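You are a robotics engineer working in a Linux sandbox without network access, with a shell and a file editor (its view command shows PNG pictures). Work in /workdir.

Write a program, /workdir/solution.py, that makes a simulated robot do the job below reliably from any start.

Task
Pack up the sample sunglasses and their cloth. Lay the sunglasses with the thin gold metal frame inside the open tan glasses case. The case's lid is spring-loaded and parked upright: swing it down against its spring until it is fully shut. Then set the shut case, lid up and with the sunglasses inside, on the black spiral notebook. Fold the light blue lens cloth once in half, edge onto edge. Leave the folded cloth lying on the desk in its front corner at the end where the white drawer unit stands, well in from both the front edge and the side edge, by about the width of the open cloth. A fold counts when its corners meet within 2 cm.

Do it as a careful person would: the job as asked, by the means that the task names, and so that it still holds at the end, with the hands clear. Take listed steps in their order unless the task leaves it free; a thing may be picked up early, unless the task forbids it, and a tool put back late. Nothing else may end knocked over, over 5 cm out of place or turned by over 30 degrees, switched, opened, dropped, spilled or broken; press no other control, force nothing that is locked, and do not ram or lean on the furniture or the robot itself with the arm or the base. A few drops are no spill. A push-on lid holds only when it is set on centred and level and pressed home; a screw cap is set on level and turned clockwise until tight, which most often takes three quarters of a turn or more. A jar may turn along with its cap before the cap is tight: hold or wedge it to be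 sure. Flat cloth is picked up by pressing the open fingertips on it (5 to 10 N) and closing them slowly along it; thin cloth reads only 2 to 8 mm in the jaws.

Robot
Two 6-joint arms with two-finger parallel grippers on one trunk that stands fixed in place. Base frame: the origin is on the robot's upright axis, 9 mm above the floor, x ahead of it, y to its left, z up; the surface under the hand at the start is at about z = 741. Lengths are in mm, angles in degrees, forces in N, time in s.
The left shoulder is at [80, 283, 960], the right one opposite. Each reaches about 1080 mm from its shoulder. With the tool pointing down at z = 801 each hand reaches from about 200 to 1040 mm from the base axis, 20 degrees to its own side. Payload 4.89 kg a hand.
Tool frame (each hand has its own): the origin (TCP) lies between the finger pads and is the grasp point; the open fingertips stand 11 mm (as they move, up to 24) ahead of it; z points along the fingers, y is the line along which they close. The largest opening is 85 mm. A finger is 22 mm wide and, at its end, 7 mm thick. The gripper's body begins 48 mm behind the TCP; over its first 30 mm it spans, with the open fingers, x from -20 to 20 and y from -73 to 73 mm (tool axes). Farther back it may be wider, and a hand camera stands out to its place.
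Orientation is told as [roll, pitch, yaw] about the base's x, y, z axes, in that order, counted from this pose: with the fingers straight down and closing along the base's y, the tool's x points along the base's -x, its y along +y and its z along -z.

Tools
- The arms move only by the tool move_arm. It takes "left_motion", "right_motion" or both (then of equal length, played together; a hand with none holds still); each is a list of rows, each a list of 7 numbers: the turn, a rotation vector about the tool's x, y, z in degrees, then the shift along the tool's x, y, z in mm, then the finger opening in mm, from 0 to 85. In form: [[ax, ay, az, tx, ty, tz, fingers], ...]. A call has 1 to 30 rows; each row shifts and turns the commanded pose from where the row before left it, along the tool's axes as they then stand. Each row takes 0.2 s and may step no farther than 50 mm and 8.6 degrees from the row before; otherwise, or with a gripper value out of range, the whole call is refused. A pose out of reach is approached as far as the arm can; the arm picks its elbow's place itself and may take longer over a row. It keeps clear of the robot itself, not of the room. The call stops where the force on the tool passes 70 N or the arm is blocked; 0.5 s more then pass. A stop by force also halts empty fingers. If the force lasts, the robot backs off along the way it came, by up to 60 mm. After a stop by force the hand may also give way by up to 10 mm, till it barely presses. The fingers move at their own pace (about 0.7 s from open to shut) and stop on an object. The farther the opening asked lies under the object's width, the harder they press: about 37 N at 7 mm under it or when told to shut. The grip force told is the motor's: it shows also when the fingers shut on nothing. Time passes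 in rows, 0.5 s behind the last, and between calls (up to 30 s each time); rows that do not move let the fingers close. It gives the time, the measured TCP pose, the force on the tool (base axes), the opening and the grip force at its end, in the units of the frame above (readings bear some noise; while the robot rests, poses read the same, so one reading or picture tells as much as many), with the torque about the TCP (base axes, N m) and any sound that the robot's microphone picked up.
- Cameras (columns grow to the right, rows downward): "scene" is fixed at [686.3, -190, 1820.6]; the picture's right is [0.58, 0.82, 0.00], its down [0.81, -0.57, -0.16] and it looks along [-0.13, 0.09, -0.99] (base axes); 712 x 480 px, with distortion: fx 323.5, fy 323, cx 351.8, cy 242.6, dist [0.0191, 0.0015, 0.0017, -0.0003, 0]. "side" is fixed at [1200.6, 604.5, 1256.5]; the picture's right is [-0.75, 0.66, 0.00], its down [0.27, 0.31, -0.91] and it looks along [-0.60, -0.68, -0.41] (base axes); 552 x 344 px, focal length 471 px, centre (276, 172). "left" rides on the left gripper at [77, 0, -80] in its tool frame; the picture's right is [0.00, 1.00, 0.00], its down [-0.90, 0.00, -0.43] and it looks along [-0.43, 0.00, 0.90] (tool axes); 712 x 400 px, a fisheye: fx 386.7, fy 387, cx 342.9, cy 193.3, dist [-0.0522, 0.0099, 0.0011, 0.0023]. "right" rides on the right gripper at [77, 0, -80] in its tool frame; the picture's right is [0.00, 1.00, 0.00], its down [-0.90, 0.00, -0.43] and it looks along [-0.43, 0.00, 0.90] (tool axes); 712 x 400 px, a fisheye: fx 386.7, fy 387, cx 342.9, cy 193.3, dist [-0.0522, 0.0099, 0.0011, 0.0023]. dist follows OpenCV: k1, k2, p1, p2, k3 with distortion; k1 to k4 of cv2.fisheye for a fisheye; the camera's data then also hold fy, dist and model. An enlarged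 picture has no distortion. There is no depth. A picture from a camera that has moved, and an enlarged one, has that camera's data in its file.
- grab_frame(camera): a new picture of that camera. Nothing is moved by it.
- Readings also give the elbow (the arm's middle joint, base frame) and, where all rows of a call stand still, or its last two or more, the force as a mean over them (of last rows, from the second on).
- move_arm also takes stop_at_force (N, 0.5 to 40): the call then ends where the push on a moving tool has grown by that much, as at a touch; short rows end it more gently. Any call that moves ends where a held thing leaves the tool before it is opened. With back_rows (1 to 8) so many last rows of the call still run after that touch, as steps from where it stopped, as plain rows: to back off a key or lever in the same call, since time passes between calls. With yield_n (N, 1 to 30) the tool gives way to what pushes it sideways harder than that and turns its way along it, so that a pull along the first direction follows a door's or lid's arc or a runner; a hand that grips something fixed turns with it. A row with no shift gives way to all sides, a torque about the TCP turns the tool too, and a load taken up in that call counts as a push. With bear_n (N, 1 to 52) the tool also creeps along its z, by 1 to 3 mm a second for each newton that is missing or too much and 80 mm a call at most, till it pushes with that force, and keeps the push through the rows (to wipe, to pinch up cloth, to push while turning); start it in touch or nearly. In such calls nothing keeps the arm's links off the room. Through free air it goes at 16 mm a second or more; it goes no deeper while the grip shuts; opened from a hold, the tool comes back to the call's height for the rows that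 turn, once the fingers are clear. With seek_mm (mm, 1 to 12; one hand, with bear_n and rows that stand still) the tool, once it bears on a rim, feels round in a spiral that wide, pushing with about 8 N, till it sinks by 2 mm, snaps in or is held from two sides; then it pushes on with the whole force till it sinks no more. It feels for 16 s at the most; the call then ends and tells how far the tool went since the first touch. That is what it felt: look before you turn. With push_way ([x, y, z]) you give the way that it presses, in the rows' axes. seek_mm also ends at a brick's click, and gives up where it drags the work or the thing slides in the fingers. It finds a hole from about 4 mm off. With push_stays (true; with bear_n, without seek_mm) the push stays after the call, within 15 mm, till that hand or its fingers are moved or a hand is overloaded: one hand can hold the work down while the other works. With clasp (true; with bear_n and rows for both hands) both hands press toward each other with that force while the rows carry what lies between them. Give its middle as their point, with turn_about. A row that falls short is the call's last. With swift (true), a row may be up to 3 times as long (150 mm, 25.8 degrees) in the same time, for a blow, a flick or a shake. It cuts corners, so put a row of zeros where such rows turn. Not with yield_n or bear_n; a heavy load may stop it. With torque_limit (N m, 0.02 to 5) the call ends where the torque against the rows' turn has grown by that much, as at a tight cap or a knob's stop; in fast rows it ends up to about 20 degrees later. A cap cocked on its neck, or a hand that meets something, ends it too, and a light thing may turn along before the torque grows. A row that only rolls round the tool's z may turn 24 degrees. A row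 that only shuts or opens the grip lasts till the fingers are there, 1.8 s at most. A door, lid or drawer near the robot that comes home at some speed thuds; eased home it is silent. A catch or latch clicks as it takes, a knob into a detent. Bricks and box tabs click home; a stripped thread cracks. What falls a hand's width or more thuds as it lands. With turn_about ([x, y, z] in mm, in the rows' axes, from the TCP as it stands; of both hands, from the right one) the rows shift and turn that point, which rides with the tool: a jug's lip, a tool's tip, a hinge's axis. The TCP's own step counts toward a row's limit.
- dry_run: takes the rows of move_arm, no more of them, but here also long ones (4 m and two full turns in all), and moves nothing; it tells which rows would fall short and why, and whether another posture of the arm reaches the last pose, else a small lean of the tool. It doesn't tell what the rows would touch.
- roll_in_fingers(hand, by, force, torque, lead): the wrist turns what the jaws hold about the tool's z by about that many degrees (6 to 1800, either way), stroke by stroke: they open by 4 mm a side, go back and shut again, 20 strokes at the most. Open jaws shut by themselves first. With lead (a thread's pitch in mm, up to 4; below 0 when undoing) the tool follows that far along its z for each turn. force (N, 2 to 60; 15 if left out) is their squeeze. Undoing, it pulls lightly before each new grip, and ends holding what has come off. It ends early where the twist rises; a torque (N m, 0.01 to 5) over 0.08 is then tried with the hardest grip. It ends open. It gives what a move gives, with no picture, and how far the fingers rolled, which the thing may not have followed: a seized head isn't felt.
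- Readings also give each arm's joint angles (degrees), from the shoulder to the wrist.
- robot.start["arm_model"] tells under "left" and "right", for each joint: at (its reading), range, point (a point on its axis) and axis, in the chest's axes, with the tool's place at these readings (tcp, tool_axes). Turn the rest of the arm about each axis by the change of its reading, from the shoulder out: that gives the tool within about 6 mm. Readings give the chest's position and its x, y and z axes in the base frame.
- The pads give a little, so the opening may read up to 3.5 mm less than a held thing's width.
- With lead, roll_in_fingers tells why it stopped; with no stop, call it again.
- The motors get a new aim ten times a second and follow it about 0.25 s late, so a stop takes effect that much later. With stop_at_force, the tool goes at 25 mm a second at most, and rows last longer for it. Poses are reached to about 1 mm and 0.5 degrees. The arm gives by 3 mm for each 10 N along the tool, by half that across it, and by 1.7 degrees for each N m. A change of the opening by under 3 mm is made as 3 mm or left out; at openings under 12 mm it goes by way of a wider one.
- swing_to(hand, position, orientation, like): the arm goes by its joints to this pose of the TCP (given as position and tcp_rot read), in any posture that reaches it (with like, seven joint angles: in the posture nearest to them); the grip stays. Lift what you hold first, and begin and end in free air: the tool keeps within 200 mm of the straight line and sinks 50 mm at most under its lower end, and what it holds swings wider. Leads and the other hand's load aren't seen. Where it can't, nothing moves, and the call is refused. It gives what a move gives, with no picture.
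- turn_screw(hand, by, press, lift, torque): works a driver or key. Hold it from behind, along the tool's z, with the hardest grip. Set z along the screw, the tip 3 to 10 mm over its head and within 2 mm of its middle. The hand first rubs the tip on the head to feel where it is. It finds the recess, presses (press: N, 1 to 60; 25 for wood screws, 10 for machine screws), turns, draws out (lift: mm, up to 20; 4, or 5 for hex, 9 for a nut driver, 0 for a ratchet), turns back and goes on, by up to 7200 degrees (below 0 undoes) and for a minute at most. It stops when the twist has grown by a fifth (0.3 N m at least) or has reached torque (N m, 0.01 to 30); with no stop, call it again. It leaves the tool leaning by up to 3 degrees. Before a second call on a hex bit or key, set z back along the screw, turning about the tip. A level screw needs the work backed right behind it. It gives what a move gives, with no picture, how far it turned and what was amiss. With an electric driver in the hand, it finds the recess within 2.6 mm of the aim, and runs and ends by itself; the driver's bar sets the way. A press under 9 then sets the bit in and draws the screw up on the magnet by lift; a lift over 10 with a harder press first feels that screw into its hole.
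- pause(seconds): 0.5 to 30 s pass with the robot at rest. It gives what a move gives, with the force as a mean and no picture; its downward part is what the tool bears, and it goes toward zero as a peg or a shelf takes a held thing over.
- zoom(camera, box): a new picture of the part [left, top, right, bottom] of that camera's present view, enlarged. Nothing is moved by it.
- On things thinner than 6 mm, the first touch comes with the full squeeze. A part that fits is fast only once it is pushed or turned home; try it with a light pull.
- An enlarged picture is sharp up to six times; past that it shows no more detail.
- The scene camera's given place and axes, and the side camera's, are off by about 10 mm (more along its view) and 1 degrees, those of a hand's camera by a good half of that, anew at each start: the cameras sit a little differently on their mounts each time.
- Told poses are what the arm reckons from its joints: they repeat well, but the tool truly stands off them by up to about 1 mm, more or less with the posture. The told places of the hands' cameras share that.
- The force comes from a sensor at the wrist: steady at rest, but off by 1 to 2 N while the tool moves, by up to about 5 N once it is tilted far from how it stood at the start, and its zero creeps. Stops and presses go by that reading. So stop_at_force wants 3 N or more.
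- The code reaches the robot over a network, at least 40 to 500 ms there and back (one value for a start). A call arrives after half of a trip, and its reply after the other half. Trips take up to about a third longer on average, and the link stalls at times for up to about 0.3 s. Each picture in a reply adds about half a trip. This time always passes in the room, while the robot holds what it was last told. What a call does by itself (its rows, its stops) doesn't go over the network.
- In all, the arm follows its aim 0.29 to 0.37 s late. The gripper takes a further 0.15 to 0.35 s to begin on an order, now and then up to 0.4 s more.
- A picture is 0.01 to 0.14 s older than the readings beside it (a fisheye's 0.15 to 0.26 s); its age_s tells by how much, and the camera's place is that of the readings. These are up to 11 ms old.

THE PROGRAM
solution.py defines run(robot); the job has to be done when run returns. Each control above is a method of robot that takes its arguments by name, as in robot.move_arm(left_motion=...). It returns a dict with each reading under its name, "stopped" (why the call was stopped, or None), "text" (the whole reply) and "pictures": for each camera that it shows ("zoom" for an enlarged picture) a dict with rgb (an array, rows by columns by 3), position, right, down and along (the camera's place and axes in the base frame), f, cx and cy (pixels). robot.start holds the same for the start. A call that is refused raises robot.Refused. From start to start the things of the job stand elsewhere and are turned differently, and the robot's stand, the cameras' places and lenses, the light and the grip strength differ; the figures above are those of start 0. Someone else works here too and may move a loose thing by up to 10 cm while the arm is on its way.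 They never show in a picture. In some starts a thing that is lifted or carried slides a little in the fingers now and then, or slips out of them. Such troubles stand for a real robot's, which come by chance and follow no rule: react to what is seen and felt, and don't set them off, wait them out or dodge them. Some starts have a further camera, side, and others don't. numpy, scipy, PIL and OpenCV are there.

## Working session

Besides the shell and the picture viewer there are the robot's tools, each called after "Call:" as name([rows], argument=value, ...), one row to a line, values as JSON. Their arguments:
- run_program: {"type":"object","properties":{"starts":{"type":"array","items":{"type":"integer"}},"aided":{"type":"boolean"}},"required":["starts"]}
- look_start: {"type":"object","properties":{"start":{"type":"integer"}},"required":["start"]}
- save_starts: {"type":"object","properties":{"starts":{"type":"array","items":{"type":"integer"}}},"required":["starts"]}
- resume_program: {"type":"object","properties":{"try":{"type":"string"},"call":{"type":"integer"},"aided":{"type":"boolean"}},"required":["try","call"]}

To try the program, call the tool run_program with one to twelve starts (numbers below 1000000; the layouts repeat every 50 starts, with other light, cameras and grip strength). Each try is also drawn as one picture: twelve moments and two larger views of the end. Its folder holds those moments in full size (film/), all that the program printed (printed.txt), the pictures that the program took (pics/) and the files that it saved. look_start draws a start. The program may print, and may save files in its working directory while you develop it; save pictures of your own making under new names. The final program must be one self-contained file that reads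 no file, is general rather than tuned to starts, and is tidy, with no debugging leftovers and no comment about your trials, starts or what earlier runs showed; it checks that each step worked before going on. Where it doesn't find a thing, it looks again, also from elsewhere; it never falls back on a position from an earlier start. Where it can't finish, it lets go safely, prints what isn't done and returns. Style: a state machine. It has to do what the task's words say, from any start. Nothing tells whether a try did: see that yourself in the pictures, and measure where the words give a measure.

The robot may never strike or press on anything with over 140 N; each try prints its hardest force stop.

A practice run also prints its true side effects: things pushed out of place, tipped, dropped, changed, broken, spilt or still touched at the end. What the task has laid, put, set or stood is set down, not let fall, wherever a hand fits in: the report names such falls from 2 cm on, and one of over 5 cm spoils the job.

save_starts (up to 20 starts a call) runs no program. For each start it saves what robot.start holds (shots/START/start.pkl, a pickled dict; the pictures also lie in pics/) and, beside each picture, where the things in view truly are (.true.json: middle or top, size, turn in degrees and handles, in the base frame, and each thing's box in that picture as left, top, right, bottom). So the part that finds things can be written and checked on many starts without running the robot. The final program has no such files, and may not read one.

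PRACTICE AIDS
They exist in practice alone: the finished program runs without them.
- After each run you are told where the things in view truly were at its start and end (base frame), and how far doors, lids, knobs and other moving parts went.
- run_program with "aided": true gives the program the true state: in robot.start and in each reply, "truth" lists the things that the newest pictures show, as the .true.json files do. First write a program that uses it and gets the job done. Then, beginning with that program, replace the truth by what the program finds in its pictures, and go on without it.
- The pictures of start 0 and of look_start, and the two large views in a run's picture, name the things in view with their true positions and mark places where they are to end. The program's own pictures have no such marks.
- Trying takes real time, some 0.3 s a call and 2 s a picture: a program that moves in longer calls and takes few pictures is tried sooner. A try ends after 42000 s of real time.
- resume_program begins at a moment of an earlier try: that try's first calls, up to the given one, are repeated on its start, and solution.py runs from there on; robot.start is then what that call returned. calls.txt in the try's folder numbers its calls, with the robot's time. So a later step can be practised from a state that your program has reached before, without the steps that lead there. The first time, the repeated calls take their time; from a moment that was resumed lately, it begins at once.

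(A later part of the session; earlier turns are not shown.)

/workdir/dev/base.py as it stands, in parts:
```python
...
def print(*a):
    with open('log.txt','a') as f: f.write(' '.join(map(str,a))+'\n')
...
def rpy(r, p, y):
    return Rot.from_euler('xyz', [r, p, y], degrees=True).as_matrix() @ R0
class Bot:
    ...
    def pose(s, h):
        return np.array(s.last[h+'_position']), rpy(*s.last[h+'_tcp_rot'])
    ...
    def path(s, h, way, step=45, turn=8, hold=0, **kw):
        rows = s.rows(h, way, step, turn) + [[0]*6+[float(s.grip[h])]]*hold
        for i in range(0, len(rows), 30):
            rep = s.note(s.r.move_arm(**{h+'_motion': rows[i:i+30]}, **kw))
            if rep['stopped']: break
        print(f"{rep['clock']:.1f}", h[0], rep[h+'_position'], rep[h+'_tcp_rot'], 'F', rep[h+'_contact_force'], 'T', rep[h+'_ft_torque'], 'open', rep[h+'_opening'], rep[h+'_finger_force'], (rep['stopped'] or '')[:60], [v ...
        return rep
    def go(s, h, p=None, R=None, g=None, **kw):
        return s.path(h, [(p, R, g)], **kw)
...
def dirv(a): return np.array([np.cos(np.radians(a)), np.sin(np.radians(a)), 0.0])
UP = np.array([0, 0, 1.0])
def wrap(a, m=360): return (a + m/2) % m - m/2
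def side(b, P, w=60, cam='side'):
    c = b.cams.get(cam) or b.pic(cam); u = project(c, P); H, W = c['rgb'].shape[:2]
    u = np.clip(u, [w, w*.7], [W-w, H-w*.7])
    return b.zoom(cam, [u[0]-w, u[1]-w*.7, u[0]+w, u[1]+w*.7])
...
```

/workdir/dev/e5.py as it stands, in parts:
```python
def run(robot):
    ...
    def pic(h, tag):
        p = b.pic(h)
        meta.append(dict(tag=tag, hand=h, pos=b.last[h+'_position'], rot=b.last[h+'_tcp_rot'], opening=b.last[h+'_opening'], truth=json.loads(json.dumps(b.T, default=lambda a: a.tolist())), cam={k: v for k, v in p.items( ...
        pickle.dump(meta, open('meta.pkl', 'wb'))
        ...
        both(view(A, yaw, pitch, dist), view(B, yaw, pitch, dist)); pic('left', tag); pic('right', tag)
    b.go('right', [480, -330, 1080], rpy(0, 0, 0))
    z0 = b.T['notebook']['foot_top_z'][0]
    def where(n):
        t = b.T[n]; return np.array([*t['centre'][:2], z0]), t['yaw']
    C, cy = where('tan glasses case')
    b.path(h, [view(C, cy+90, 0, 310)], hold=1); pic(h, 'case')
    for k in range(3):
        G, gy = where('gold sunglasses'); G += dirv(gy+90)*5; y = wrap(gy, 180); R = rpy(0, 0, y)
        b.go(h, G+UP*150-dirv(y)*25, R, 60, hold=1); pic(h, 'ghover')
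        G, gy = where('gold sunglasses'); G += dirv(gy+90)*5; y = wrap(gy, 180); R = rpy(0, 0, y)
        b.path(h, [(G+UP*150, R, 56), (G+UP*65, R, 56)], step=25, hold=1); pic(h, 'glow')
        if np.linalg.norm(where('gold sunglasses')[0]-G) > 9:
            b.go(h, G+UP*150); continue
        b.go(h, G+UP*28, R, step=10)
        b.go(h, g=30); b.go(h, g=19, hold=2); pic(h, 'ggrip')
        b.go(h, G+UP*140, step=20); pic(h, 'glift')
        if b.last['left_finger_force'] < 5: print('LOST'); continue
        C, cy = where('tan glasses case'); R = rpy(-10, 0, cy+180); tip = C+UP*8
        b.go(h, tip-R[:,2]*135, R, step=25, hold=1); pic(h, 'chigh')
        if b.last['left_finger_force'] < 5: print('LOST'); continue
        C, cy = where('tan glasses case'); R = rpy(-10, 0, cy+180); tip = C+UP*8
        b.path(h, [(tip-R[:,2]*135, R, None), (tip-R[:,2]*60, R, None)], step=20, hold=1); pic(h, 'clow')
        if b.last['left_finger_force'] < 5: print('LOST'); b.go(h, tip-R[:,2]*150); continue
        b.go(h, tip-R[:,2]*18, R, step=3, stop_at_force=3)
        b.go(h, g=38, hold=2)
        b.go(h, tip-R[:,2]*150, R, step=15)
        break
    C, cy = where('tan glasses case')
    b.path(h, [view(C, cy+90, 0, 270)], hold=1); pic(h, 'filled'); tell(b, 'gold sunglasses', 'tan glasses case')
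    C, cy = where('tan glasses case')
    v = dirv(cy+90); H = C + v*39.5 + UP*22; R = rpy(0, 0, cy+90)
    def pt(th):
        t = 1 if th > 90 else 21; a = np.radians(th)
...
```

Call:
run_program(starts=[1,3,4,5,6,7], aided=true)

```text
start 1: the program ran to its end; ended at 138 s after 69 calls; force stops 0; side effects: none; picture: runs/010_start1/film.png
truly, at the start (base frame, mm): gold sunglasses middle [328.0, 470.0, 771.0], turned -69.0 degrees; tan case top [493.0, 446.0, 757.0], turned -128.0 degrees; tan case lid middle [541.0, 408.0, 813.0], turned to 100.0 degrees (shut 0.0, open 100.0); tan glasses case middle [493.0, 446.0, 766.0], turned -128.0 degrees; notebook middle [497.0, 147.0, 761.0], turned -68.0 degrees; lens cloth middle [521.0, -83.0, 755.0], its own corners [[434.0, -23.0, 755.0], [461.0, -171.0, 755.0], [609.0, -144.0, 755.0], [581.0, 4.0, 755.0]], 100% lying open; desk right corner top [522.0, -88.0, 755.0], turned -84.0 degrees; gold sunglasses inner arm middle [334.0, 486.0, 762.0], turned to -0.0 degrees (shut 0.0, open 86.0); gold sunglasses outer arm middle [345.0, 464.0, 758.0], turned to 1.2 degrees (shut 0.0, open 86.0); eraser middle [701.0, 108.0, 761.0], turned -14.0 degrees; caliper slide middle [710.0, 2.0, 758.0], slid to 0.0 (shut 0.0, open 150.0); caliper middle [715.0, -66.0, 757.0], turned -84.0 degrees
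truly, at the end (base frame, mm): gold sunglasses middle [495.0, 145.0, 787.0], turned 34.0 degrees; tan case top [497.0, 148.0, 770.0], turned -158.0 degrees; tan case lid middle [497.0, 148.0, 805.0], turned to -0.0 degrees (shut 0.0, open 100.0); tan glasses case middle [497.0, 148.0, 779.0], turned -158.0 degrees; notebook middle [497.0, 147.0, 761.0], turned -68.0 degrees; lens cloth middle [514.0, -86.0, 757.0], its own corners [[543.0, -8.0, 755.0], [568.0, -148.0, 755.0], [557.0, -154.0, 755.0], [530.0, -7.0, 755.0]], 52% lying open; desk right corner top [522.0, -88.0, 755.0], turned -84.0 degrees; gold sunglasses inner arm middle [478.0, 147.0, 778.0], turned to -0.0 degrees (shut 0.0, open 86.0); caliper slide middle [710.0, 2.0, 758.0], slid to 0.0 (shut 0.0, open 150.0); caliper middle [715.0, -66.0, 757.0], turned -84.0 degrees; gold sunglasses outer arm middle [497.0, 163.0, 773.0], turned to 1.3 degrees (shut 0.0, open 86.0); eraser middle [701.0, 108.0, 761.0], turned -14.0 degrees; black felt pen cap middle [740.0, 261.0, 762.0], turned -114.0 degrees
truly, parts that move: tan case lid turns from 0 (shut) to 100 (open) degrees: 100 at the start, -0 to 100 on the way, -0 at the end; gold sunglasses inner arm turns from 0 (shut) to 86 (open) degrees: -0 at the start, -0 to 0.1 on the way, -0 at the end; gold sunglasses outer arm turns from 0 (shut) to 86 (open) degrees: 1.2 at the start, 1.1 to 1.6 on the way, 1.3 at the end; caliper slide slides from 0 (shut) to 150 (open) mm: 0 at the start, 0 to 0 on the way, 0 at the end; ruler roller turns from 0 (shut) to 360 (open) degrees: 0.1 at the start, 0.1 to 0.1 on the way, 0.1 at the end

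start 3: the program ran to its end; ended at 121 s after 74 calls; force stops 1, the hardest at 70 N; side effects: gold sunglasses was dropped, not set down; picture: runs/010_start3/film.png
truly, at the start (base frame, mm): gold sunglasses middle [347.0, 315.0, 770.0], turned -122.0 degrees; tan case top [541.0, 215.0, 756.0], turned -141.0 degrees; tan case lid middle [580.0, 168.0, 812.0], turned to 100.0 degrees (shut 0.0, open 100.0); tan glasses case middle [541.0, 215.0, 765.0], turned -141.0 degrees; notebook middle [452.0, -24.0, 760.0], turned 74.0 degrees; lens cloth middle [446.0, -207.0, 754.0], its own corners [[374.0, -129.0, 754.0], [369.0, -279.0, 754.0], [519.0, -285.0, 754.0], [524.0, -135.0, 754.0]], 100% lying open; desk right corner top [446.0, -212.0, 754.0], turned -96.0 degrees; caliper middle [639.0, -231.0, 756.0], turned -96.0 degrees; caliper slide middle [648.0, -164.0, 757.0], slid to 0.0 (shut 0.0, open 150.0); eraser middle [663.0, -59.0, 760.0], turned -26.0 degrees; black felt pen middle [914.0, 411.0, 759.0], turned -55.0 degrees; ruler roller middle [864.0, 174.0, 763.0], turned to 0.1 degrees (shut 0.0, open 360.0); rolling ruler middle [883.0, 182.0, 764.0], turned -67.0 degrees; sunglasses sketch middle [912.0, 514.0, 754.0], its own corners [[743.0, 564.0, 754.0], [821.0, 363.0, 754.0], [1081.0, 464.0, 754.0], [1003.0, 666.0, 754.0]], 100% lying open; black felt pen cap middle [734.0, 82.0, 760.0], turned -126.0 degrees; gold sunglasses inner arm middle [363.0, 320.0, 761.0], turned to -0.0 degrees (shut 0.0, open 86.0)
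truly, at the end (base frame, mm): gold sunglasses middle [436.0, -47.0, 788.0], turned 164.0 degrees; tan case top [452.0, -24.0, 769.0], turned 164.0 degrees; tan case lid middle [452.0, -24.0, 804.0], turned to -0.0 degrees (shut 0.0, open 100.0); tan glasses case middle [452.0, -24.0, 778.0], turned 164.0 degrees; notebook middle [452.0, -24.0, 760.0], turned 74.0 degrees; lens cloth middle [437.0, -207.0, 756.0], its own corners [[483.0, -137.0, 754.0], [477.0, -280.0, 754.0], [464.0, -283.0, 754.0], [470.0, -133.0, 754.0]], 52% lying open; desk right corner top [446.0, -212.0, 754.0], turned -96.0 degrees; gold sunglasses inner arm middle [452.0, -37.0, 778.0], turned to 3.1 degrees (shut 0.0, open 86.0); gold sunglasses outer arm middle [428.0, -13.0, 777.0], turned to 17.0 degrees (shut 0.0, open 86.0); caliper slide middle [648.0, -164.0, 757.0], slid to 0.0 (shut 0.0, open 150.0); caliper middle [639.0, -231.0, 756.0], turned -96.0 degrees; eraser middle [663.0, -59.0, 760.0], turned -26.0 degrees; black felt pen cap middle [734.0, 82.0, 760.0], turned -126.0 degrees
truly, parts that move: tan case lid turns from 0 (shut) to 100 (open) degrees: 100 at the start, -0 to 100 on the way, -0 at the end; caliper slide slides from 0 (shut) to 150 (open) mm: 0 at the start, 0 to 0 on the way, 0 at the end; ruler roller turns from 0 (shut) to 360 (open) degrees: 0.1 at the start, 0.1 to 0.1 on the way, 0.1 at the end; gold sunglasses inner arm turns from 0 (shut) to 86 (open) degrees: -0 at the start, -0 to 14.8 on the way, 3.1 at the end; gold sunglasses outer arm turns from 0 (shut) to 86 (open) degrees: 1.2 at the start, 1.2 to 31.9 on the way, 17 at the end

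start 4: the program crashed; ended at 94 s after 68 calls; force stops 0; side effects: tan case tipped; picture: runs/010_start4/film.png
truly, at the start (base frame, mm): gold sunglasses middle [406.0, 319.0, 774.0], turned -48.0 degrees; tan case top [580.0, 247.0, 760.0], turned -145.0 degrees; tan case lid middle [615.0, 196.0, 816.0], turned to 100.0 degrees (shut 0.0, open 100.0); tan glasses case middle [580.0, 247.0, 768.0], turned -145.0 degrees; notebook middle [468.0, 22.0, 764.0], turned 168.0 degrees; lens cloth middle [474.0, -221.0, 758.0], its own corners [[403.0, -143.0, 758.0], [396.0, -293.0, 758.0], [546.0, -299.0, 758.0], [552.0, -150.0, 758.0]], 100% lying open; desk right corner top [474.0, -226.0, 757.0], turned -97.0 degrees; gold sunglasses outer arm middle [424.0, 319.0, 760.0], turned to 1.2 degrees (shut 0.0, open 86.0); gold sunglasses inner arm middle [405.0, 336.0, 765.0], turned to -0.0 degrees (shut 0.0, open 86.0); eraser middle [692.0, -75.0, 764.0], turned -27.0 degrees; caliper slide middle [677.0, -180.0, 761.0], slid to 0.0 (shut 0.0, open 150.0); caliper middle [667.0, -247.0, 760.0], turned -97.0 degrees; black felt pen cap middle [764.0, 66.0, 764.0], turned -127.0 degrees
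truly, at the end (base frame, mm): gold sunglasses middle [674.0, 148.0, 783.0], turned -52.0 degrees; tan case top [601.0, 215.0, 813.0], turned -145.0 degrees; tan case lid middle [639.0, 161.0, 763.0], turned to 100.0 degrees (shut 0.0, open 100.0); tan glasses case middle [606.0, 208.0, 815.0], turned -145.0 degrees; notebook middle [468.0, 22.0, 764.0], turned 168.0 degrees; lens cloth middle [474.0, -221.0, 758.0], its own corners [[403.0, -143.0, 758.0], [396.0, -293.0, 758.0], [546.0, -299.0, 758.0], [552.0, -150.0, 758.0]], 100% lying open; desk right corner top [474.0, -226.0, 757.0], turned -97.0 degrees; gold sunglasses inner arm middle [677.0, 167.0, 780.0], turned to -0.0 degrees (shut 0.0, open 86.0); gold sunglasses outer arm middle [696.0, 150.0, 778.0], turned to 1.3 degrees (shut 0.0, open 86.0); black felt pen cap middle [764.0, 66.0, 764.0], turned -127.0 degrees; ruler roller middle [895.0, 156.0, 766.0], turned to 0.1 degrees (shut 0.0, open 360.0); eraser middle [692.0, -75.0, 764.0], turned -27.0 degrees; rolling ruler middle [914.0, 164.0, 768.0], turned -67.0 degrees; caliper middle [667.0, -247.0, 760.0], turned -97.0 degrees; sports frame study sheet middle [973.0, 200.0, 758.0], its own corners [[842.0, 318.0, 758.0], [825.0, 103.0, 758.0], [1103.0, 81.0, 758.0], [1120.0, 296.0, 758.0]], 100% lying open; caliper slide middle [677.0, -180.0, 761.0], slid to 0.0 (shut 0.0, open 150.0)
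truly, parts that move: tan case lid turns from 0 (shut) to 100 (open) degrees: 100 at the start, 86.6 to 100 on the way, 100 at the end; gold sunglasses outer arm turns from 0 (shut) to 86 (open) degrees: 1.2 at the start, 1.2 to 1.5 on the way, 1.3 at the end; gold sunglasses inner arm turns from 0 (shut) to 86 (open) degrees: -0 at the start, -0 to 0.1 on the way, -0 at the end; caliper slide slides from 0 (shut) to 150 (open) mm: 0 at the start, 0 to 0 on the way, 0 at the end; ruler roller turns from 0 (shut) to 360 (open) degrees: 0.1 at the start, 0.1 to 0.1 on the way, 0.1 at the end
Traceback (most recent call last):
  File "solution.py", line 152, in run
    b.path(h, [view(N, wrap(ny, 180), 17, 340)], hold=1); pic(h, 'set')
                    ^
UnboundLocalError: cannot access local variable 'N' where it is not associated with a value

start 5: the program ran to its end; ended at 127 s after 69 calls; force stops 0; side effects: none; picture: runs/010_start5/film.png
truly, at the start (base frame, mm): gold sunglasses middle [439.0, 495.0, 771.0], turned 161.0 degrees; tan case top [448.0, 345.0, 757.0], turned -130.0 degrees; tan case lid middle [495.0, 306.0, 813.0], turned to 100.0 degrees (shut 0.0, open 100.0); tan glasses case middle [448.0, 345.0, 765.0], turned -130.0 degrees; notebook middle [489.0, 83.0, 761.0], turned 83.0 degrees; lens cloth middle [480.0, -116.0, 755.0], its own corners [[395.0, -53.0, 755.0], [416.0, -201.0, 755.0], [565.0, -180.0, 755.0], [544.0, -32.0, 755.0]], 100% lying open; desk right corner top [480.0, -121.0, 754.0], turned -86.0 degrees; gold sunglasses inner arm middle [448.0, 480.0, 762.0], turned to -0.0 degrees (shut 0.0, open 86.0); gold sunglasses outer arm middle [424.0, 486.0, 757.0], turned to 1.2 degrees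 (shut 0.0, open 86.0); caliper slide middle [672.0, -39.0, 758.0], slid to 0.0 (shut 0.0, open 150.0); eraser middle [667.0, 67.0, 761.0], turned -16.0 degrees; caliper middle [674.0, -107.0, 757.0], turned -86.0 degrees; black felt pen cap middle [712.0, 219.0, 761.0], turned -116.0 degrees; black felt pen middle [832.0, 575.0, 760.0], turned -44.0 degrees; ruler roller middle [824.0, 332.0, 763.0], turned to 0.1 degrees (shut 0.0, open 360.0); rolling ruler middle [841.0, 343.0, 765.0], turned -56.0 degrees
truly, at the end (base frame, mm): gold sunglasses middle [492.0, 85.0, 786.0], turned 174.0 degrees; tan case top [490.0, 83.0, 770.0], turned 173.0 degrees; tan case lid middle [490.0, 83.0, 804.0], turned to -0.0 degrees (shut 0.0, open 100.0); tan glasses case middle [490.0, 83.0, 778.0], turned 173.0 degrees; notebook middle [489.0, 83.0, 761.0], turned 83.0 degrees; lens cloth middle [474.0, -119.0, 757.0], its own corners [[505.0, -42.0, 755.0], [526.0, -182.0, 755.0], [516.0, -188.0, 755.0], [493.0, -40.0, 755.0]], 51% lying open; desk right corner top [480.0, -121.0, 754.0], turned -86.0 degrees; gold sunglasses inner arm middle [503.0, 73.0, 777.0], turned to -0.0 degrees (shut 0.0, open 86.0); gold sunglasses outer arm middle [478.0, 73.0, 772.0], turned to 1.3 degrees (shut 0.0, open 86.0); caliper slide middle [672.0, -39.0, 758.0], slid to 0.0 (shut 0.0, open 150.0); caliper middle [674.0, -107.0, 757.0], turned -86.0 degrees; eraser middle [667.0, 67.0, 761.0], turned -16.0 degrees; black felt pen cap middle [712.0, 219.0, 761.0], turned -116.0 degrees; ruler roller middle [824.0, 332.0, 763.0], turned to 0.1 degrees (shut 0.0, open 360.0); rolling ruler middle [841.0, 343.0, 765.0], turned -56.0 degrees
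truly, parts that move: tan case lid turns from 0 (shut) to 100 (open) degrees: 100 at the start, -0 to 100 on the way, -0 at the end; gold sunglasses inner arm turns from 0 (shut) to 86 (open) degrees: -0 at the start, -0 to -0 on the way, -0 at the end; gold sunglasses outer arm turns from 0 (shut) to 86 (open) degrees: 1.2 at the start, 1.2 to 1.5 on the way, 1.3 at the end; caliper slide slides from 0 (shut) to 150 (open) mm: 0 at the start, 0 to 0 on the way, 0 at the end; ruler roller turns from 0 (shut) to 360 (open) degrees: 0.1 at the start, 0.1 to 0.1 on the way, 0.1 at the end

start 6: the program ran to its end; ended at 111 s after 69 calls; force stops 0; side effects: none; picture: runs/010_start6/film.png
truly, at the start (base frame, mm): gold sunglasses middle [396.0, 487.0, 758.0], turned -66.0 degrees; tan case top [507.0, 287.0, 744.0], turned -105.0 degrees; tan case lid middle [566.0, 272.0, 800.0], turned to 100.0 degrees (shut 0.0, open 100.0); tan glasses case middle [507.0, 287.0, 753.0], turned -105.0 degrees; notebook middle [528.0, 64.0, 748.0], turned 101.0 degrees; lens cloth middle [533.0, -161.0, 742.0], its own corners [[448.0, -97.0, 742.0], [469.0, -246.0, 742.0], [618.0, -224.0, 742.0], [596.0, -76.0, 742.0]], 100% lying open; desk right corner top [533.0, -166.0, 742.0], turned -86.0 degrees; eraser middle [720.0, 23.0, 748.0], turned -16.0 degrees; caliper slide middle [724.0, -83.0, 745.0], slid to 0.0 (shut 0.0, open 150.0); caliper middle [727.0, -151.0, 744.0], turned -86.0 degrees; gold sunglasses inner arm middle [401.0, 503.0, 749.0], turned to -0.0 degrees (shut 0.0, open 86.0); gold sunglasses outer arm middle [414.0, 481.0, 744.0], turned to 1.2 degrees (shut 0.0, open 86.0); black felt pen cap middle [765.0, 175.0,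 748.0], turned -116.0 degrees
truly, at the end (base frame, mm): gold sunglasses middle [526.0, 54.0, 773.0], turned 16.0 degrees; tan case top [527.0, 64.0, 757.0], turned -169.0 degrees; tan case lid middle [527.0, 64.0, 792.0], turned to -0.0 degrees (shut 0.0, open 100.0); tan glasses case middle [527.0, 64.0, 766.0], turned -169.0 degrees; notebook middle [528.0, 64.0, 748.0], turned 101.0 degrees; lens cloth middle [527.0, -162.0, 744.0], its own corners [[553.0, -85.0, 742.0], [576.0, -225.0, 742.0], [573.0, -230.0, 742.0], [550.0, -82.0, 742.0]], 52% lying open; desk right corner top [533.0, -166.0, 742.0], turned -86.0 degrees; gold sunglasses inner arm middle [511.0, 62.0, 765.0], turned to -0.0 degrees (shut 0.0, open 86.0); gold sunglasses outer arm middle [534.0, 71.0, 760.0], turned to 1.2 degrees (shut 0.0, open 86.0); caliper slide middle [724.0, -83.0, 745.0], slid to 0.0 (shut 0.0, open 150.0); caliper middle [727.0, -151.0, 744.0], turned -86.0 degrees; eraser middle [720.0, 23.0, 748.0], turned -16.0 degrees; black felt pen cap middle [765.0, 175.0, 748.0], turned -116.0 degrees
truly, parts that move: tan case lid turns from 0 (shut) to 100 (open) degrees: 100 at the start, -0 to 100 on the way, -0 at the end; caliper slide slides from 0 (shut) to 150 (open) mm: 0 at the start, 0 to 0 on the way, 0 at the end; gold sunglasses inner arm turns from 0 (shut) to 86 (open) degrees: -0 at the start, -0 to 0.7 on the way, -0 at the end; gold sunglasses outer arm turns from 0 (shut) to 86 (open) degrees: 1.2 at the start, 1.1 to 2.8 on the way, 1.2 at the end; ruler roller turns from 0 (shut) to 360 (open) degrees: 0.1 at the start, 0.1 to 0.1 on the way, 0.1 at the end

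start 7: the program ran to its end; ended at 143 s after 82 calls; force stops 0; side effects: gold sunglasses was dropped, not set down; picture: runs/010_start7/film.png
truly, at the start (base frame, mm): gold sunglasses middle [453.0, 368.0, 758.0], turned -151.0 degrees; tan case top [559.0, 194.0, 744.0], turned -137.0 degrees; tan case lid middle [600.0, 149.0, 800.0], turned to 100.0 degrees (shut 0.0, open 100.0); tan glasses case middle [559.0, 194.0, 753.0], turned -137.0 degrees; notebook middle [409.0, -27.0, 748.0], turned 6.0 degrees; lens cloth middle [491.0, -234.0, 742.0], its own corners [[414.0, -161.0, 742.0], [419.0, -311.0, 742.0], [568.0, -307.0, 742.0], [564.0, -157.0, 742.0]], 100% lying open; desk right corner top [491.0, -239.0, 742.0], turned -92.0 degrees; caliper slide middle [690.0, -178.0, 745.0], slid to 0.0 (shut 0.0, open 150.0); caliper middle [685.0, -246.0, 744.0], turned -92.0 degrees; eraser middle [698.0, -72.0, 748.0], turned -22.0 degrees; gold sunglasses inner arm middle [470.0, 365.0, 749.0], turned to -0.0 degrees (shut 0.0, open 86.0); gold sunglasses outer arm middle [449.0, 350.0, 744.0], turned to 1.2 degrees (shut 0.0, open 86.0); black felt pen middle [918.0, 413.0, 747.0], turned -51.0 degrees; black felt pen cap middle [760.0, 74.0, 748.0], turned -122.0 degrees; sunglasses sketch middle [909.0, 516.0, 742.0], its own corners [[737.0, 555.0, 742.0], [829.0, 359.0, 742.0], [1082.0, 477.0, 742.0], [990.0, 673.0, 742.0]], 100% lying open; ruler roller middle [883.0, 173.0, 751.0], turned to 0.1 degrees (shut 0.0, open 360.0)
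truly, at the end (base frame, mm): gold sunglasses middle [433.0, 417.0, 746.0], turned -115.0 degrees; tan case top [410.0, -27.0, 757.0], turned -84.0 degrees; tan case lid middle [410.0, -27.0, 792.0], turned to -0.0 degrees (shut 0.0, open 100.0); tan glasses case middle [410.0, -27.0, 766.0], turned -84.0 degrees; notebook middle [409.0, -27.0, 748.0], turned 6.0 degrees; lens cloth middle [484.0, -235.0, 744.0], its own corners [[524.0, -162.0, 742.0], [530.0, -303.0, 742.0], [517.0, -308.0, 742.0], [509.0, -158.0, 742.0]], 53% lying open; desk right corner top [491.0, -239.0, 742.0], turned -92.0 degrees; caliper slide middle [690.0, -178.0, 745.0], slid to 0.0 (shut 0.0, open 150.0); gold sunglasses outer arm middle [425.0, 397.0, 788.0], turned to 29.4 degrees (shut 0.0, open 86.0); caliper middle [685.0, -246.0, 744.0], turned -92.0 degrees; gold sunglasses inner arm middle [442.0, 433.0, 781.0], turned to 25.3 degrees (shut 0.0, open 86.0); eraser middle [698.0, -72.0, 748.0], turned -22.0 degrees; black felt pen cap middle [760.0, 74.0, 748.0], turned -122.0 degrees
truly, parts that move: tan case lid turns from 0 (shut) to 100 (open) degrees: 100 at the start, -0 to 100 on the way, -0 at the end; caliper slide slides from 0 (shut) to 150 (open) mm: 0 at the start, 0 to 0 on the way, 0 at the end; gold sunglasses inner arm turns from 0 (shut) to 86 (open) degrees: -0 at the start, -0 to 26.3 on the way, 25.3 at the end; gold sunglasses outer arm turns from 0 (shut) to 86 (open) degrees: 1.2 at the start, 1.1 to 30.7 on the way, 29.4 at the end; ruler roller turns from 0 (shut) to 360 (open) degrees: 0.1 at the start, 0.1 to 0.1 on the way, 0.1 at the end
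```

```bash
cd /workdir; f(){ sed 's/ T \[.*\] open/ open/; s/gold sunglasses/G/; s/tan glasses case/C/; s/stopped in row/STOP/; s/(left hand)//' runs/010_start$1/log.txt | sed -n "$2p" | cut -c1-150; echo; }; f 3 8,27; f 7 8,17; f 4 16,25
```

```text
23.9 l [351.6, 313.4, 781.9] [-0.2, -0.2, 58.4] F [0.3, 0.2, 0.1] open 56.4 0.0  
25.3 l [351.5, 313.4, 781.9] [-0.2, -0.2, 58.4] F [0.1, 0.4, 0.4] open 30.4 0.1  
27.1 l [351.8, 312.8, 782.7] [-0.3, -0.2, 58.3] F [0.1, -0.1, 1.7] open 22.8 17.5  
      MOVED G [348. 315. 771.] [349. 314. 881.] -120.0 6
29.3 l [352.4, 312.1, 893.8] [-0.3, -0.2, 58.3] F [-0.1, 0.2, -0.7] open 22.4 17.2  
      MOVED G [349. 314. 881.] [536. 210. 781.] -152.0 119
31.8 l [525.4, 233.0, 893.4] [-9.4, 0.2, 39.1] F [-0.1, 0.5, 1.1] open 19.1 0.0 STOP 9 : the held thing left the tool;  
      MOVED G [536. 210. 781.] [540. 197. 775.] -151.0 132
LOST
      MOVED G [540. 197. 775.] [541. 200. 775.] -147.0 118
34.1 l [520.9, 180.3, 904.0] [0.2, 0.1, 29.1] F [-0.2, 0.7, -0.1] open 60.7 0.0  
      MOVED G [541. 200. 775.] [555. 183. 776.] -141.0 107
      MOVED C [541. 216. 765.] [544. 212. 772.] -141.0 11
36.4 l [553.3, 186.2, 852.9] [-5.6, -1.3, 32.7] F [-1.2, 0.4, 0.1] open 56.4 0.0 STOP 7 : the force on the tool passed i 
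      MOVED G [555. 182. 776.] [569. 164. 775.] -141.0 96
      MOVED C [544. 212. 773.] [559. 193. 765.] -141.0 0
38.5 l [544.7, 195.7, 904.9] [-5.6, -1.2, 32.7] F [-0.4, 0.3, -0.4] open 56.1 0.1  
39.9 l [552.6, 144.6, 903.2] [0.3, 0.0, 39.0] F [0.2, 0.4, -0.1] open 60.1 0.0  
      MOVED G [569. 164. 775.] [531. 213. 776.] -142.0 107
      MOVED C [559. 193. 765.] [520. 243. 772.] -142.0 11

25.5 l [455.6, 363.8, 770.3] [-0.2, -0.2, 28.9] F [-0.3, -0.3, -0.1] open 56.4 0.0  
27.2 l [455.7, 363.8, 770.4] [-0.2, 0.3, 28.9] F [0.4, -0.7, 0.0] open 30.4 0.0  
29.2 l [455.6, 363.7, 771.1] [-0.4, 0.3, 28.9] F [-0.7, -0.8, 3.2] open 22.9 20.4  
      MOVED G [454. 368. 758.] [431. 418. 753.] -163.0 177
31.8 l [455.1, 363.3, 881.4] [-0.2, 0.1, 28.9] F [0.0, 0.4, -0.1] open 18.9 0.1 STOP 6 : the held thing left the tool;  
      MOVED G [431. 418. 753.] [432. 416. 747.] -126.0 164
LOST
34.0 l [422.0, 392.7, 892.3] [-0.2, -0.1, 54.0] F [0.1, 0.0, -0.3] open 60.5 0.0  
36.6 l [435.9, 414.7, 806.7] [0.2, 0.4, 63.9] F [-0.4, -0.1, 0.2] open 56.4 0.1  
38.7 l [436.2, 414.9, 770.1] [-0.2, 0.0, 63.9] F [0.0, 0.4, -0.1] open 56.4 0.0  

32.6 l [574.3, 255.4, 823.8] [-10.0, 0.0, 34.7] F [-0.7, -0.3, -0.8] open 22.8 16.7  
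      MOVED G [577. 250. 814.] [581. 246. 780.] 36.0 12
36.1 l [578.4, 251.0, 790.0] [-10.0, -0.1, 35.1] F [0.3, -0.9, 2.7] open 22.8 16.9 STOP 14 : the force on the tool changed 
      MOVED G [581. 246. 780.] [585. 239. 783.] 36.0 12
38.0 l [578.4, 251.0, 789.9] [-10.0, -0.1, 35.1] F [0.0, -0.7, 0.8] open 37.6 0.1  
      MOVED G [585. 239. 783.] [571. 257. 906.] 36.0 12
40.5 l [564.7, 268.3, 913.0] [-10.0, -0.1, 35.1] F [-0.7, -1.1, -0.4] open 37.6 0.1  
      MOVED G [571. 257. 906.] [548. 227. 938.] -54.0 2
43.9 l [578.8, 247.8, 935.6] [0.1, 0.3, -55.0] F [-0.6, -0.4, -0.3] open 85.2 0.1  
    G {'centre': [548.0, 227.0, 938.0], 'yaw': -54.0, 'tilt': 2, 'foot_top_z': [926.0, 950.0]}
```

```bash
cd /workdir && cat > dev/e6.py <<'EOF'
def run(robot):
    b = Bot(robot); h = 'left'
    z0 = b.T['notebook']['foot_top_z'][0]
    def where(n):
        t = b.T[n]; return np.array([*t['centre'][:2], z0]), t['yaw']
    def rel(tag):
        t = b.T['gold sunglasses']; p, R = b.pose(h); o = b.T['gold sunglasses outer arm']
        print('REL', b.last['clock'], tag, np.round(R.T @ (np.array(t['centre'])-p)), 'yaw', round(wrap(t['yaw']-b.last['left_tcp_rot'][2], 180)), 'tilt', t['tilt'], 'axisz', o['axis'][2], 'arm', o['now'], 'h', round(p[2]-z0-28), 'open', b.last['left_opening'], b.last['left_finger_force'], b.last['stopped'] and 'STOP')
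    for off in (34, 16, 22, 28, 42):
        G, gy = where('gold sunglasses'); y = wrap(gy, 180); R = rpy(0, 0, y); G += dirv(y)*off
        b.path(h, [(G+UP*70, R, 56), (G+UP*28, R, 56)], step=20)
        for w in (42, 39, 36, 33, 30, 27):
            if b.go(h, g=w, hold=1)['left_finger_force'] > 12: break
        rel(f'grip {off} at {w}')
        for k in range(2):
            b.go(h, G+UP*(28+15*(k+1)), step=8); rel('lift')
        if off == 34:
            for k in (1, 2, 3, 4, 3, 2, 1, 0):
                b.go(h, G+UP*58+dirv(90)*30*k, step=10); rel('carry')
        b.go(h, G+UP*29, step=8); b.go(h, g=56); b.go(h, G+UP*70); rel('free')
EOF
cat dev/base.py dev/e6.py > solution.py
```

```text
(no output)
```

Call:
run_program(starts=[3,7], aided=true)

```text
start 3: the program ran to its end; ended at 85 s after 58 calls; force stops 0; side effects: none; picture: runs/011_start3/film.png
truly, at the start (base frame, mm): gold sunglasses middle [347.0, 315.0, 770.0], turned -122.0 degrees; tan case top [541.0, 215.0, 756.0], turned -141.0 degrees; tan case lid middle [580.0, 168.0, 812.0], turned to 100.0 degrees (shut 0.0, open 100.0); tan glasses case middle [541.0, 215.0, 765.0], turned -141.0 degrees; notebook middle [452.0, -24.0, 760.0], turned 74.0 degrees; lens cloth middle [446.0, -207.0, 754.0], its own corners [[374.0, -129.0, 754.0], [369.0, -279.0, 754.0], [519.0, -285.0, 754.0], [524.0, -135.0, 754.0]], 100% lying open; desk right corner top [446.0, -212.0, 754.0], turned -96.0 degrees; caliper middle [639.0, -231.0, 756.0], turned -96.0 degrees; caliper slide middle [648.0, -164.0, 757.0], slid to 0.0 (shut 0.0, open 150.0); eraser middle [663.0, -59.0, 760.0], turned -26.0 degrees; black felt pen middle [914.0, 411.0, 759.0], turned -55.0 degrees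; ruler roller middle [864.0, 174.0, 763.0], turned to 0.1 degrees (shut 0.0, open 360.0); rolling ruler middle [883.0, 182.0, 764.0], turned -67.0 degrees; sunglasses sketch middle [912.0, 514.0, 754.0], its own corners [[743.0, 564.0, 754.0], [821.0, 363.0, 754.0], [1081.0, 464.0, 754.0], [1003.0, 666.0, 754.0]], 100% lying open; black felt pen cap middle [734.0, 82.0, 760.0], turned -126.0 degrees; gold sunglasses inner arm middle [363.0, 320.0, 761.0], turned to -0.0 degrees (shut 0.0, open 86.0)
truly, at the end (base frame, mm): gold sunglasses middle [351.0, 314.0, 770.0], turned -120.0 degrees; tan case top [541.0, 215.0, 756.0], turned -141.0 degrees; tan case lid middle [580.0, 168.0, 812.0], turned to 100.0 degrees (shut 0.0, open 100.0); tan glasses case middle [541.0, 215.0, 765.0], turned -141.0 degrees; notebook middle [452.0, -24.0, 760.0], turned 74.0 degrees; lens cloth middle [446.0, -207.0, 754.0], its own corners [[374.0, -129.0, 754.0], [369.0, -279.0, 754.0], [519.0, -285.0, 754.0], [524.0, -135.0, 754.0]], 100% lying open; desk right corner top [446.0, -212.0, 754.0], turned -96.0 degrees; gold sunglasses inner arm middle [367.0, 320.0, 761.0], turned to -0.0 degrees (shut 0.0, open 86.0); gold sunglasses outer arm middle [357.0, 297.0, 756.0], turned to 1.2 degrees (shut 0.0, open 86.0); caliper middle [639.0, -231.0, 756.0], turned -96.0 degrees; caliper slide middle [648.0, -164.0, 757.0], slid to 0.0 (shut 0.0, open 150.0); eraser middle [663.0, -59.0, 760.0], turned -26.0 degrees; glass cleaner spray trigger middle [1066.0, -359.0, 979.0], turned to -0.0 degrees (shut 0.0, open 20.0)
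truly, parts that move: tan case lid turns from 0 (shut) to 100 (open) degrees: 100 at the start, 100 to 100 on the way, 100 at the end; caliper slide slides from 0 (shut) to 150 (open) mm: 0 at the start, 0 to 0 on the way, 0 at the end; ruler roller turns from 0 (shut) to 360 (open) degrees: 0.1 at the start, 0.1 to 0.1 on the way, 0.1 at the end; gold sunglasses inner arm turns from 0 (shut) to 86 (open) degrees: -0 at the start, -0 to -0 on the way, -0 at the end; gold sunglasses outer arm turns from 0 (shut) to 86 (open) degrees: 1.2 at the start, 1.2 to 1.6 on the way, 1.2 at the end; glass cleaner spray trigger turns from 0 (shut) to 20 (open) degrees: -0 at the start, -0 to -0 on the way, -0 at the end

start 7: the program ran to its end; ended at 91 s after 58 calls; force stops 0; side effects: none; picture: runs/011_start7/film.png
truly, at the start (base frame, mm): gold sunglasses middle [453.0, 368.0, 758.0], turned -151.0 degrees; tan case top [559.0, 194.0, 744.0], turned -137.0 degrees; tan case lid middle [600.0, 149.0, 800.0], turned to 100.0 degrees (shut 0.0, open 100.0); tan glasses case middle [559.0, 194.0, 753.0], turned -137.0 degrees; notebook middle [409.0, -27.0, 748.0], turned 6.0 degrees; lens cloth middle [491.0, -234.0, 742.0], its own corners [[414.0, -161.0, 742.0], [419.0, -311.0, 742.0], [568.0, -307.0, 742.0], [564.0, -157.0, 742.0]], 100% lying open; desk right corner top [491.0, -239.0, 742.0], turned -92.0 degrees; caliper slide middle [690.0, -178.0, 745.0], slid to 0.0 (shut 0.0, open 150.0); caliper middle [685.0, -246.0, 744.0], turned -92.0 degrees; eraser middle [698.0, -72.0, 748.0], turned -22.0 degrees; gold sunglasses inner arm middle [470.0, 365.0, 749.0], turned to -0.0 degrees (shut 0.0, open 86.0); gold sunglasses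 outer arm middle [449.0, 350.0, 744.0], turned to 1.2 degrees (shut 0.0, open 86.0); black felt pen middle [918.0, 413.0, 747.0], turned -51.0 degrees; black felt pen cap middle [760.0, 74.0, 748.0], turned -122.0 degrees; sunglasses sketch middle [909.0, 516.0, 742.0], its own corners [[737.0, 555.0, 742.0], [829.0, 359.0, 742.0], [1082.0, 477.0, 742.0], [990.0, 673.0, 742.0]], 100% lying open; ruler roller middle [883.0, 173.0, 751.0], turned to 0.1 degrees (shut 0.0, open 360.0)
truly, at the end (base frame, mm): gold sunglasses middle [457.0, 366.0, 758.0], turned -151.0 degrees; tan case top [559.0, 194.0, 744.0], turned -137.0 degrees; tan case lid middle [600.0, 149.0, 800.0], turned to 100.0 degrees (shut 0.0, open 100.0); tan glasses case middle [559.0, 194.0, 753.0], turned -137.0 degrees; notebook middle [409.0, -27.0, 748.0], turned 6.0 degrees; lens cloth middle [491.0, -234.0, 742.0], its own corners [[414.0, -161.0, 742.0], [419.0, -311.0, 742.0], [568.0, -307.0, 742.0], [564.0, -157.0, 742.0]], 100% lying open; desk right corner top [491.0, -239.0, 742.0], turned -92.0 degrees; gold sunglasses inner arm middle [474.0, 363.0, 749.0], turned to -0.0 degrees (shut 0.0, open 86.0); gold sunglasses outer arm middle [453.0, 349.0, 744.0], turned to 1.2 degrees (shut 0.0, open 86.0); caliper slide middle [690.0, -178.0, 745.0], slid to 0.0 (shut 0.0, open 150.0); caliper middle [685.0, -246.0, 744.0], turned -92.0 degrees; eraser middle [698.0, -72.0, 748.0], turned -22.0 degrees; black felt pen cap middle [760.0, 74.0, 748.0], turned -122.0 degrees; black felt pen middle [918.0, 413.0, 747.0], turned -51.0 degrees; sunglasses sketch middle [909.0, 516.0, 742.0], its own corners [[737.0, 555.0, 742.0], [829.0, 359.0, 742.0], [1082.0, 477.0, 742.0], [990.0, 673.0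, 742.0]], 100% lying open; ruler roller middle [883.0, 173.0, 751.0], turned to 0.1 degrees (shut 0.0, open 360.0)
truly, parts that move: tan case lid turns from 0 (shut) to 100 (open) degrees: 100 at the start, 100 to 100 on the way, 100 at the end; caliper slide slides from 0 (shut) to 150 (open) mm: 0 at the start, 0 to 0 on the way, 0 at the end; gold sunglasses inner arm turns from 0 (shut) to 86 (open) degrees: -0 at the start, -0 to -0 on the way, -0 at the end; gold sunglasses outer arm turns from 0 (shut) to 86 (open) degrees: 1.2 at the start, 1.2 to 1.6 on the way, 1.2 at the end; ruler roller turns from 0 (shut) to 360 (open) degrees: 0.1 at the start, 0.1 to 0.1 on the way, 0.1 at the end
```

```bash
cd /workdir; for R in $(ls -d runs/* | tail -2); do grep REL $R/log.txt | cut -c5-; echo; done
```

```text
10.3 grip 34 at 33 [33. -1. 12.] yaw 2 tilt 1 axisz 0.0 arm 1.3 h 0 open 35.3 19.5 None
11.5 lift [33. -1. 12.] yaw 2 tilt 1 axisz 0.0 arm 1.4 h 15 open 35.3 19.4 None
12.7 lift [33. -2. 12.] yaw 2 tilt 1 axisz 0.0 arm 1.4 h 30 open 35.3 19.1 None
14.3 carry [33. -2. 12.] yaw 2 tilt 1 axisz 0.0 arm 1.4 h 30 open 35.3 18.9 None
15.7 carry [33. -1. 12.] yaw 2 tilt 1 axisz 0.0 arm 1.4 h 30 open 35.3 18.7 None
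17.1 carry [33. -1. 12.] yaw 2 tilt 1 axisz 0.0 arm 1.5 h 30 open 35.3 18.7 None
18.7 carry [33. -1. 11.] yaw 2 tilt 1 axisz 0.0 arm 1.5 h 30 open 35.3 18.9 None
20.1 carry [33. -2. 12.] yaw 2 tilt 1 axisz 0.0 arm 1.5 h 30 open 35.3 19.5 None
21.7 carry [33. -2. 12.] yaw 2 tilt 1 axisz 0.0 arm 1.5 h 30 open 35.3 19.0 None
23.1 carry [33. -1. 12.] yaw 2 tilt 1 axisz 0.0 arm 1.6 h 30 open 35.3 19.1 None
24.5 carry [33. -1. 11.] yaw 2 tilt 1 axisz 0.0 arm 1.6 h 30 open 35.3 19.4 None
28.5 free [33.  0. 54.] yaw 1 tilt 1 axisz -0.01 arm 1.2 h 42 open 56.4 0.0 None
35.4 grip 16 at 33 [16. -0. 13.] yaw 0 tilt 1 axisz -0.01 arm 1.3 h 1 open 35.3 16.9 None
36.5 lift [16. -1. 13.] yaw 0 tilt 1 axisz -0.01 arm 1.4 h 14 open 35.3 16.9 None
37.7 lift [16. -1. 13.] yaw 0 tilt 1 axisz -0.01 arm 1.4 h 31 open 35.3 16.9 None
41.7 free [15. -2. 54.] yaw 0 tilt 1 axisz -0.01 arm 1.3 h 42 open 56.1 0.0 None
50.5 grip 22 at 33 [23.  0. 13.] yaw -1 tilt 1 axisz -0.01 arm 1.3 h 1 open 35.6 17.5 None
51.7 lift [24. -0. 12.] yaw -1 tilt 1 axisz -0.01 arm 1.4 h 14 open 35.6 17.3 None
52.9 lift [23. -1. 12.] yaw -1 tilt 2 axisz -0.01 arm 1.4 h 30 open 35.6 17.0 None
57.2 free [23. -1. 54.] yaw -1 tilt 1 axisz -0.01 arm 1.3 h 42 open 56.4 0.0 None
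64.7 grip 28 at 33 [28. -1. 13.] yaw 1 tilt 2 axisz -0.01 arm 1.3 h 0 open 35.6 19.1 None
65.9 lift [28. -0. 13.] yaw 1 tilt 2 axisz -0.01 arm 1.4 h 15 open 35.6 19.3 None
67.1 lift [28. -1. 12.] yaw 1 tilt 2 axisz -0.01 arm 1.4 h 30 open 35.6 19.7 None
71.1 free [27. -1. 54.] yaw 1 tilt 1 axisz -0.01 arm 1.3 h 42 open 56.4 0.0 None
78.6 grip 42 at 33 [42. -1. 12.] yaw 1 tilt 1 axisz 0.0 arm 1.3 h 0 open 35.3 19.5 None
79.8 lift [43. -1. 12.] yaw 1 tilt 1 axisz 0.0 arm 1.4 h 14 open 35.3 19.4 None
81.0 lift [43. -1. 12.] yaw 1 tilt 1 axisz 0.0 arm 1.4 h 31 open 35.3 19.1 None
85.0 free [42. -2. 53.] yaw 1 tilt 1 axisz -0.01 arm 1.2 h 41 open 56.4 0.0 None

11.4 grip 34 at 33 [34. -1. 12.] yaw 2 tilt 1 axisz -0.01 arm 1.3 h 0 open 35.3 20.3 None
12.6 lift [34. -1. 12.] yaw 2 tilt 1 axisz -0.01 arm 1.4 h 15 open 35.3 20.4 None
13.9 lift [34. -1. 13.] yaw 2 tilt 1 axisz 0.0 arm 1.4 h 30 open 35.3 21.2 None
15.7 carry [34. -1. 12.] yaw 2 tilt 1 axisz -0.01 arm 1.4 h 30 open 35.3 21.2 None
17.1 carry [33. -1. 12.] yaw 2 tilt 1 axisz -0.01 arm 1.4 h 30 open 35.3 20.8 None
18.9 carry [34. -1. 12.] yaw 2 tilt 1 axisz -0.01 arm 1.5 h 29 open 35.3 20.9 None
20.3 carry [34. -1. 13.] yaw 3 tilt 1 axisz 0.0 arm 1.5 h 30 open 35.3 20.4 None
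21.8 carry [33. -1. 12.] yaw 3 tilt 1 axisz 0.0 arm 1.5 h 30 open 35.3 20.5 None
23.2 carry [34. -1. 12.] yaw 3 tilt 1 axisz 0.0 arm 1.6 h 30 open 35.3 20.6 None
24.9 carry [33. -1. 13.] yaw 3 tilt 1 axisz 0.0 arm 1.6 h 30 open 35.3 20.5 None
26.6 carry [33. -2. 13.] yaw 3 tilt 1 axisz 0.0 arm 1.6 h 30 open 35.3 20.5 None
30.8 free [34. -1. 54.] yaw 3 tilt 1 axisz -0.01 arm 1.2 h 42 open 56.4 0.2 None
39.4 grip 16 at 33 [16. -0. 12.] yaw 0 tilt 2 axisz -0.01 arm 1.3 h 0 open 35.3 20.1 None
40.6 lift [16. -0. 13.] yaw 0 tilt 2 axisz -0.01 arm 1.4 h 16 open 35.3 19.9 None
41.9 lift [16. -0. 12.] yaw 0 tilt 2 axisz -0.01 arm 1.4 h 29 open 35.3 20.1 None
46.1 free [16. -2. 54.] yaw -5 tilt 1 axisz -0.01 arm 1.2 h 42 open 56.1 0.1 None
54.5 grip 22 at 33 [22.  0. 11.] yaw 0 tilt 1 axisz -0.01 arm 1.3 h -1 open 35.3 19.0 None
55.7 lift [22. -0. 12.] yaw 0 tilt 1 axisz -0.01 arm 1.4 h 15 open 35.3 19.6 None
57.0 lift [21.  0. 11.] yaw 0 tilt 1 axisz -0.01 arm 1.4 h 30 open 35.3 18.5 None
61.4 free [20.  0. 54.] yaw 0 tilt 1 axisz -0.01 arm 1.2 h 42 open 56.4 0.0 None
69.2 grip 28 at 33 [28.  0. 11.] yaw 1 tilt 1 axisz -0.01 arm 1.3 h -1 open 35.6 16.2 None
70.4 lift [28. -0. 11.] yaw 1 tilt 1 axisz 0.0 arm 1.4 h 15 open 35.6 20.3 None
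71.7 lift [28. -1. 12.] yaw 1 tilt 1 axisz 0.0 arm 1.4 h 30 open 35.6 21.1 None
75.8 free [27. -0. 54.] yaw 0 tilt 1 axisz -0.01 arm 1.2 h 42 open 56.4 0.0 None
84.2 grip 42 at 33 [43. -1. 12.] yaw 2 tilt 1 axisz 0.0 arm 1.3 h 0 open 34.7 20.6 None
85.5 lift [43. -1. 13.] yaw 2 tilt 1 axisz 0.0 arm 1.4 h 15 open 34.7 20.7 None
86.8 lift [42. -1. 12.] yaw 2 tilt 1 axisz 0.0 arm 1.4 h 30 open 34.7 20.9 None
91.1 free [42. -1. 54.] yaw 2 tilt 1 axisz -0.01 arm 1.2 h 42 open 56.1 0.1 None
```

```bash
cd /workdir && python3 - <<'EOF'
s=open('dev/e5.py').read()
s=s.replace("G += dirv(gy+90)*5; y = wrap(gy, 180); R = rpy(0, 0, y)","y = wrap(gy, 180); G -= dirv(y)*28; R = rpy(0, 0, y)")
s=s.replace("G+UP*150-dirv(y)*25","G+UP*150")
s=s.replace("where('gold sunglasses')[0]-G) > 9","where('gold sunglasses')[0]-G-dirv(y)*28) > 9")
s=s.replace("b.go(h, g=30); b.go(h, g=19, hold=2)","b.go(h, g=42); b.go(h, g=32, hold=2)")
s=s.replace("tip = C+UP*8","tip = C+UP*12+dirv(cy)*28").replace("b.go(h, g=38, hold=2)","b.go(h, g=45, hold=2)")
s=s.replace("S = 123","S = 113")
s=s.replace("    z0 = b.T['notebook']","    N, ny = np.array(b.T['notebook']['centre']), 0\n    z0 = b.T['notebook']")
s=s.replace("print('LOST'); continue","print('LOST'); b.go(h, b.pose(h)[0]+UP*80, g=85, hold=3); pic(h, 'lost'); side(b, where('gold sunglasses')[0]); return")
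open('dev/e5.py','w').write(s)
EOF
cat dev/base.py dev/e5.py > solution.py
```

```text
(no output)
```

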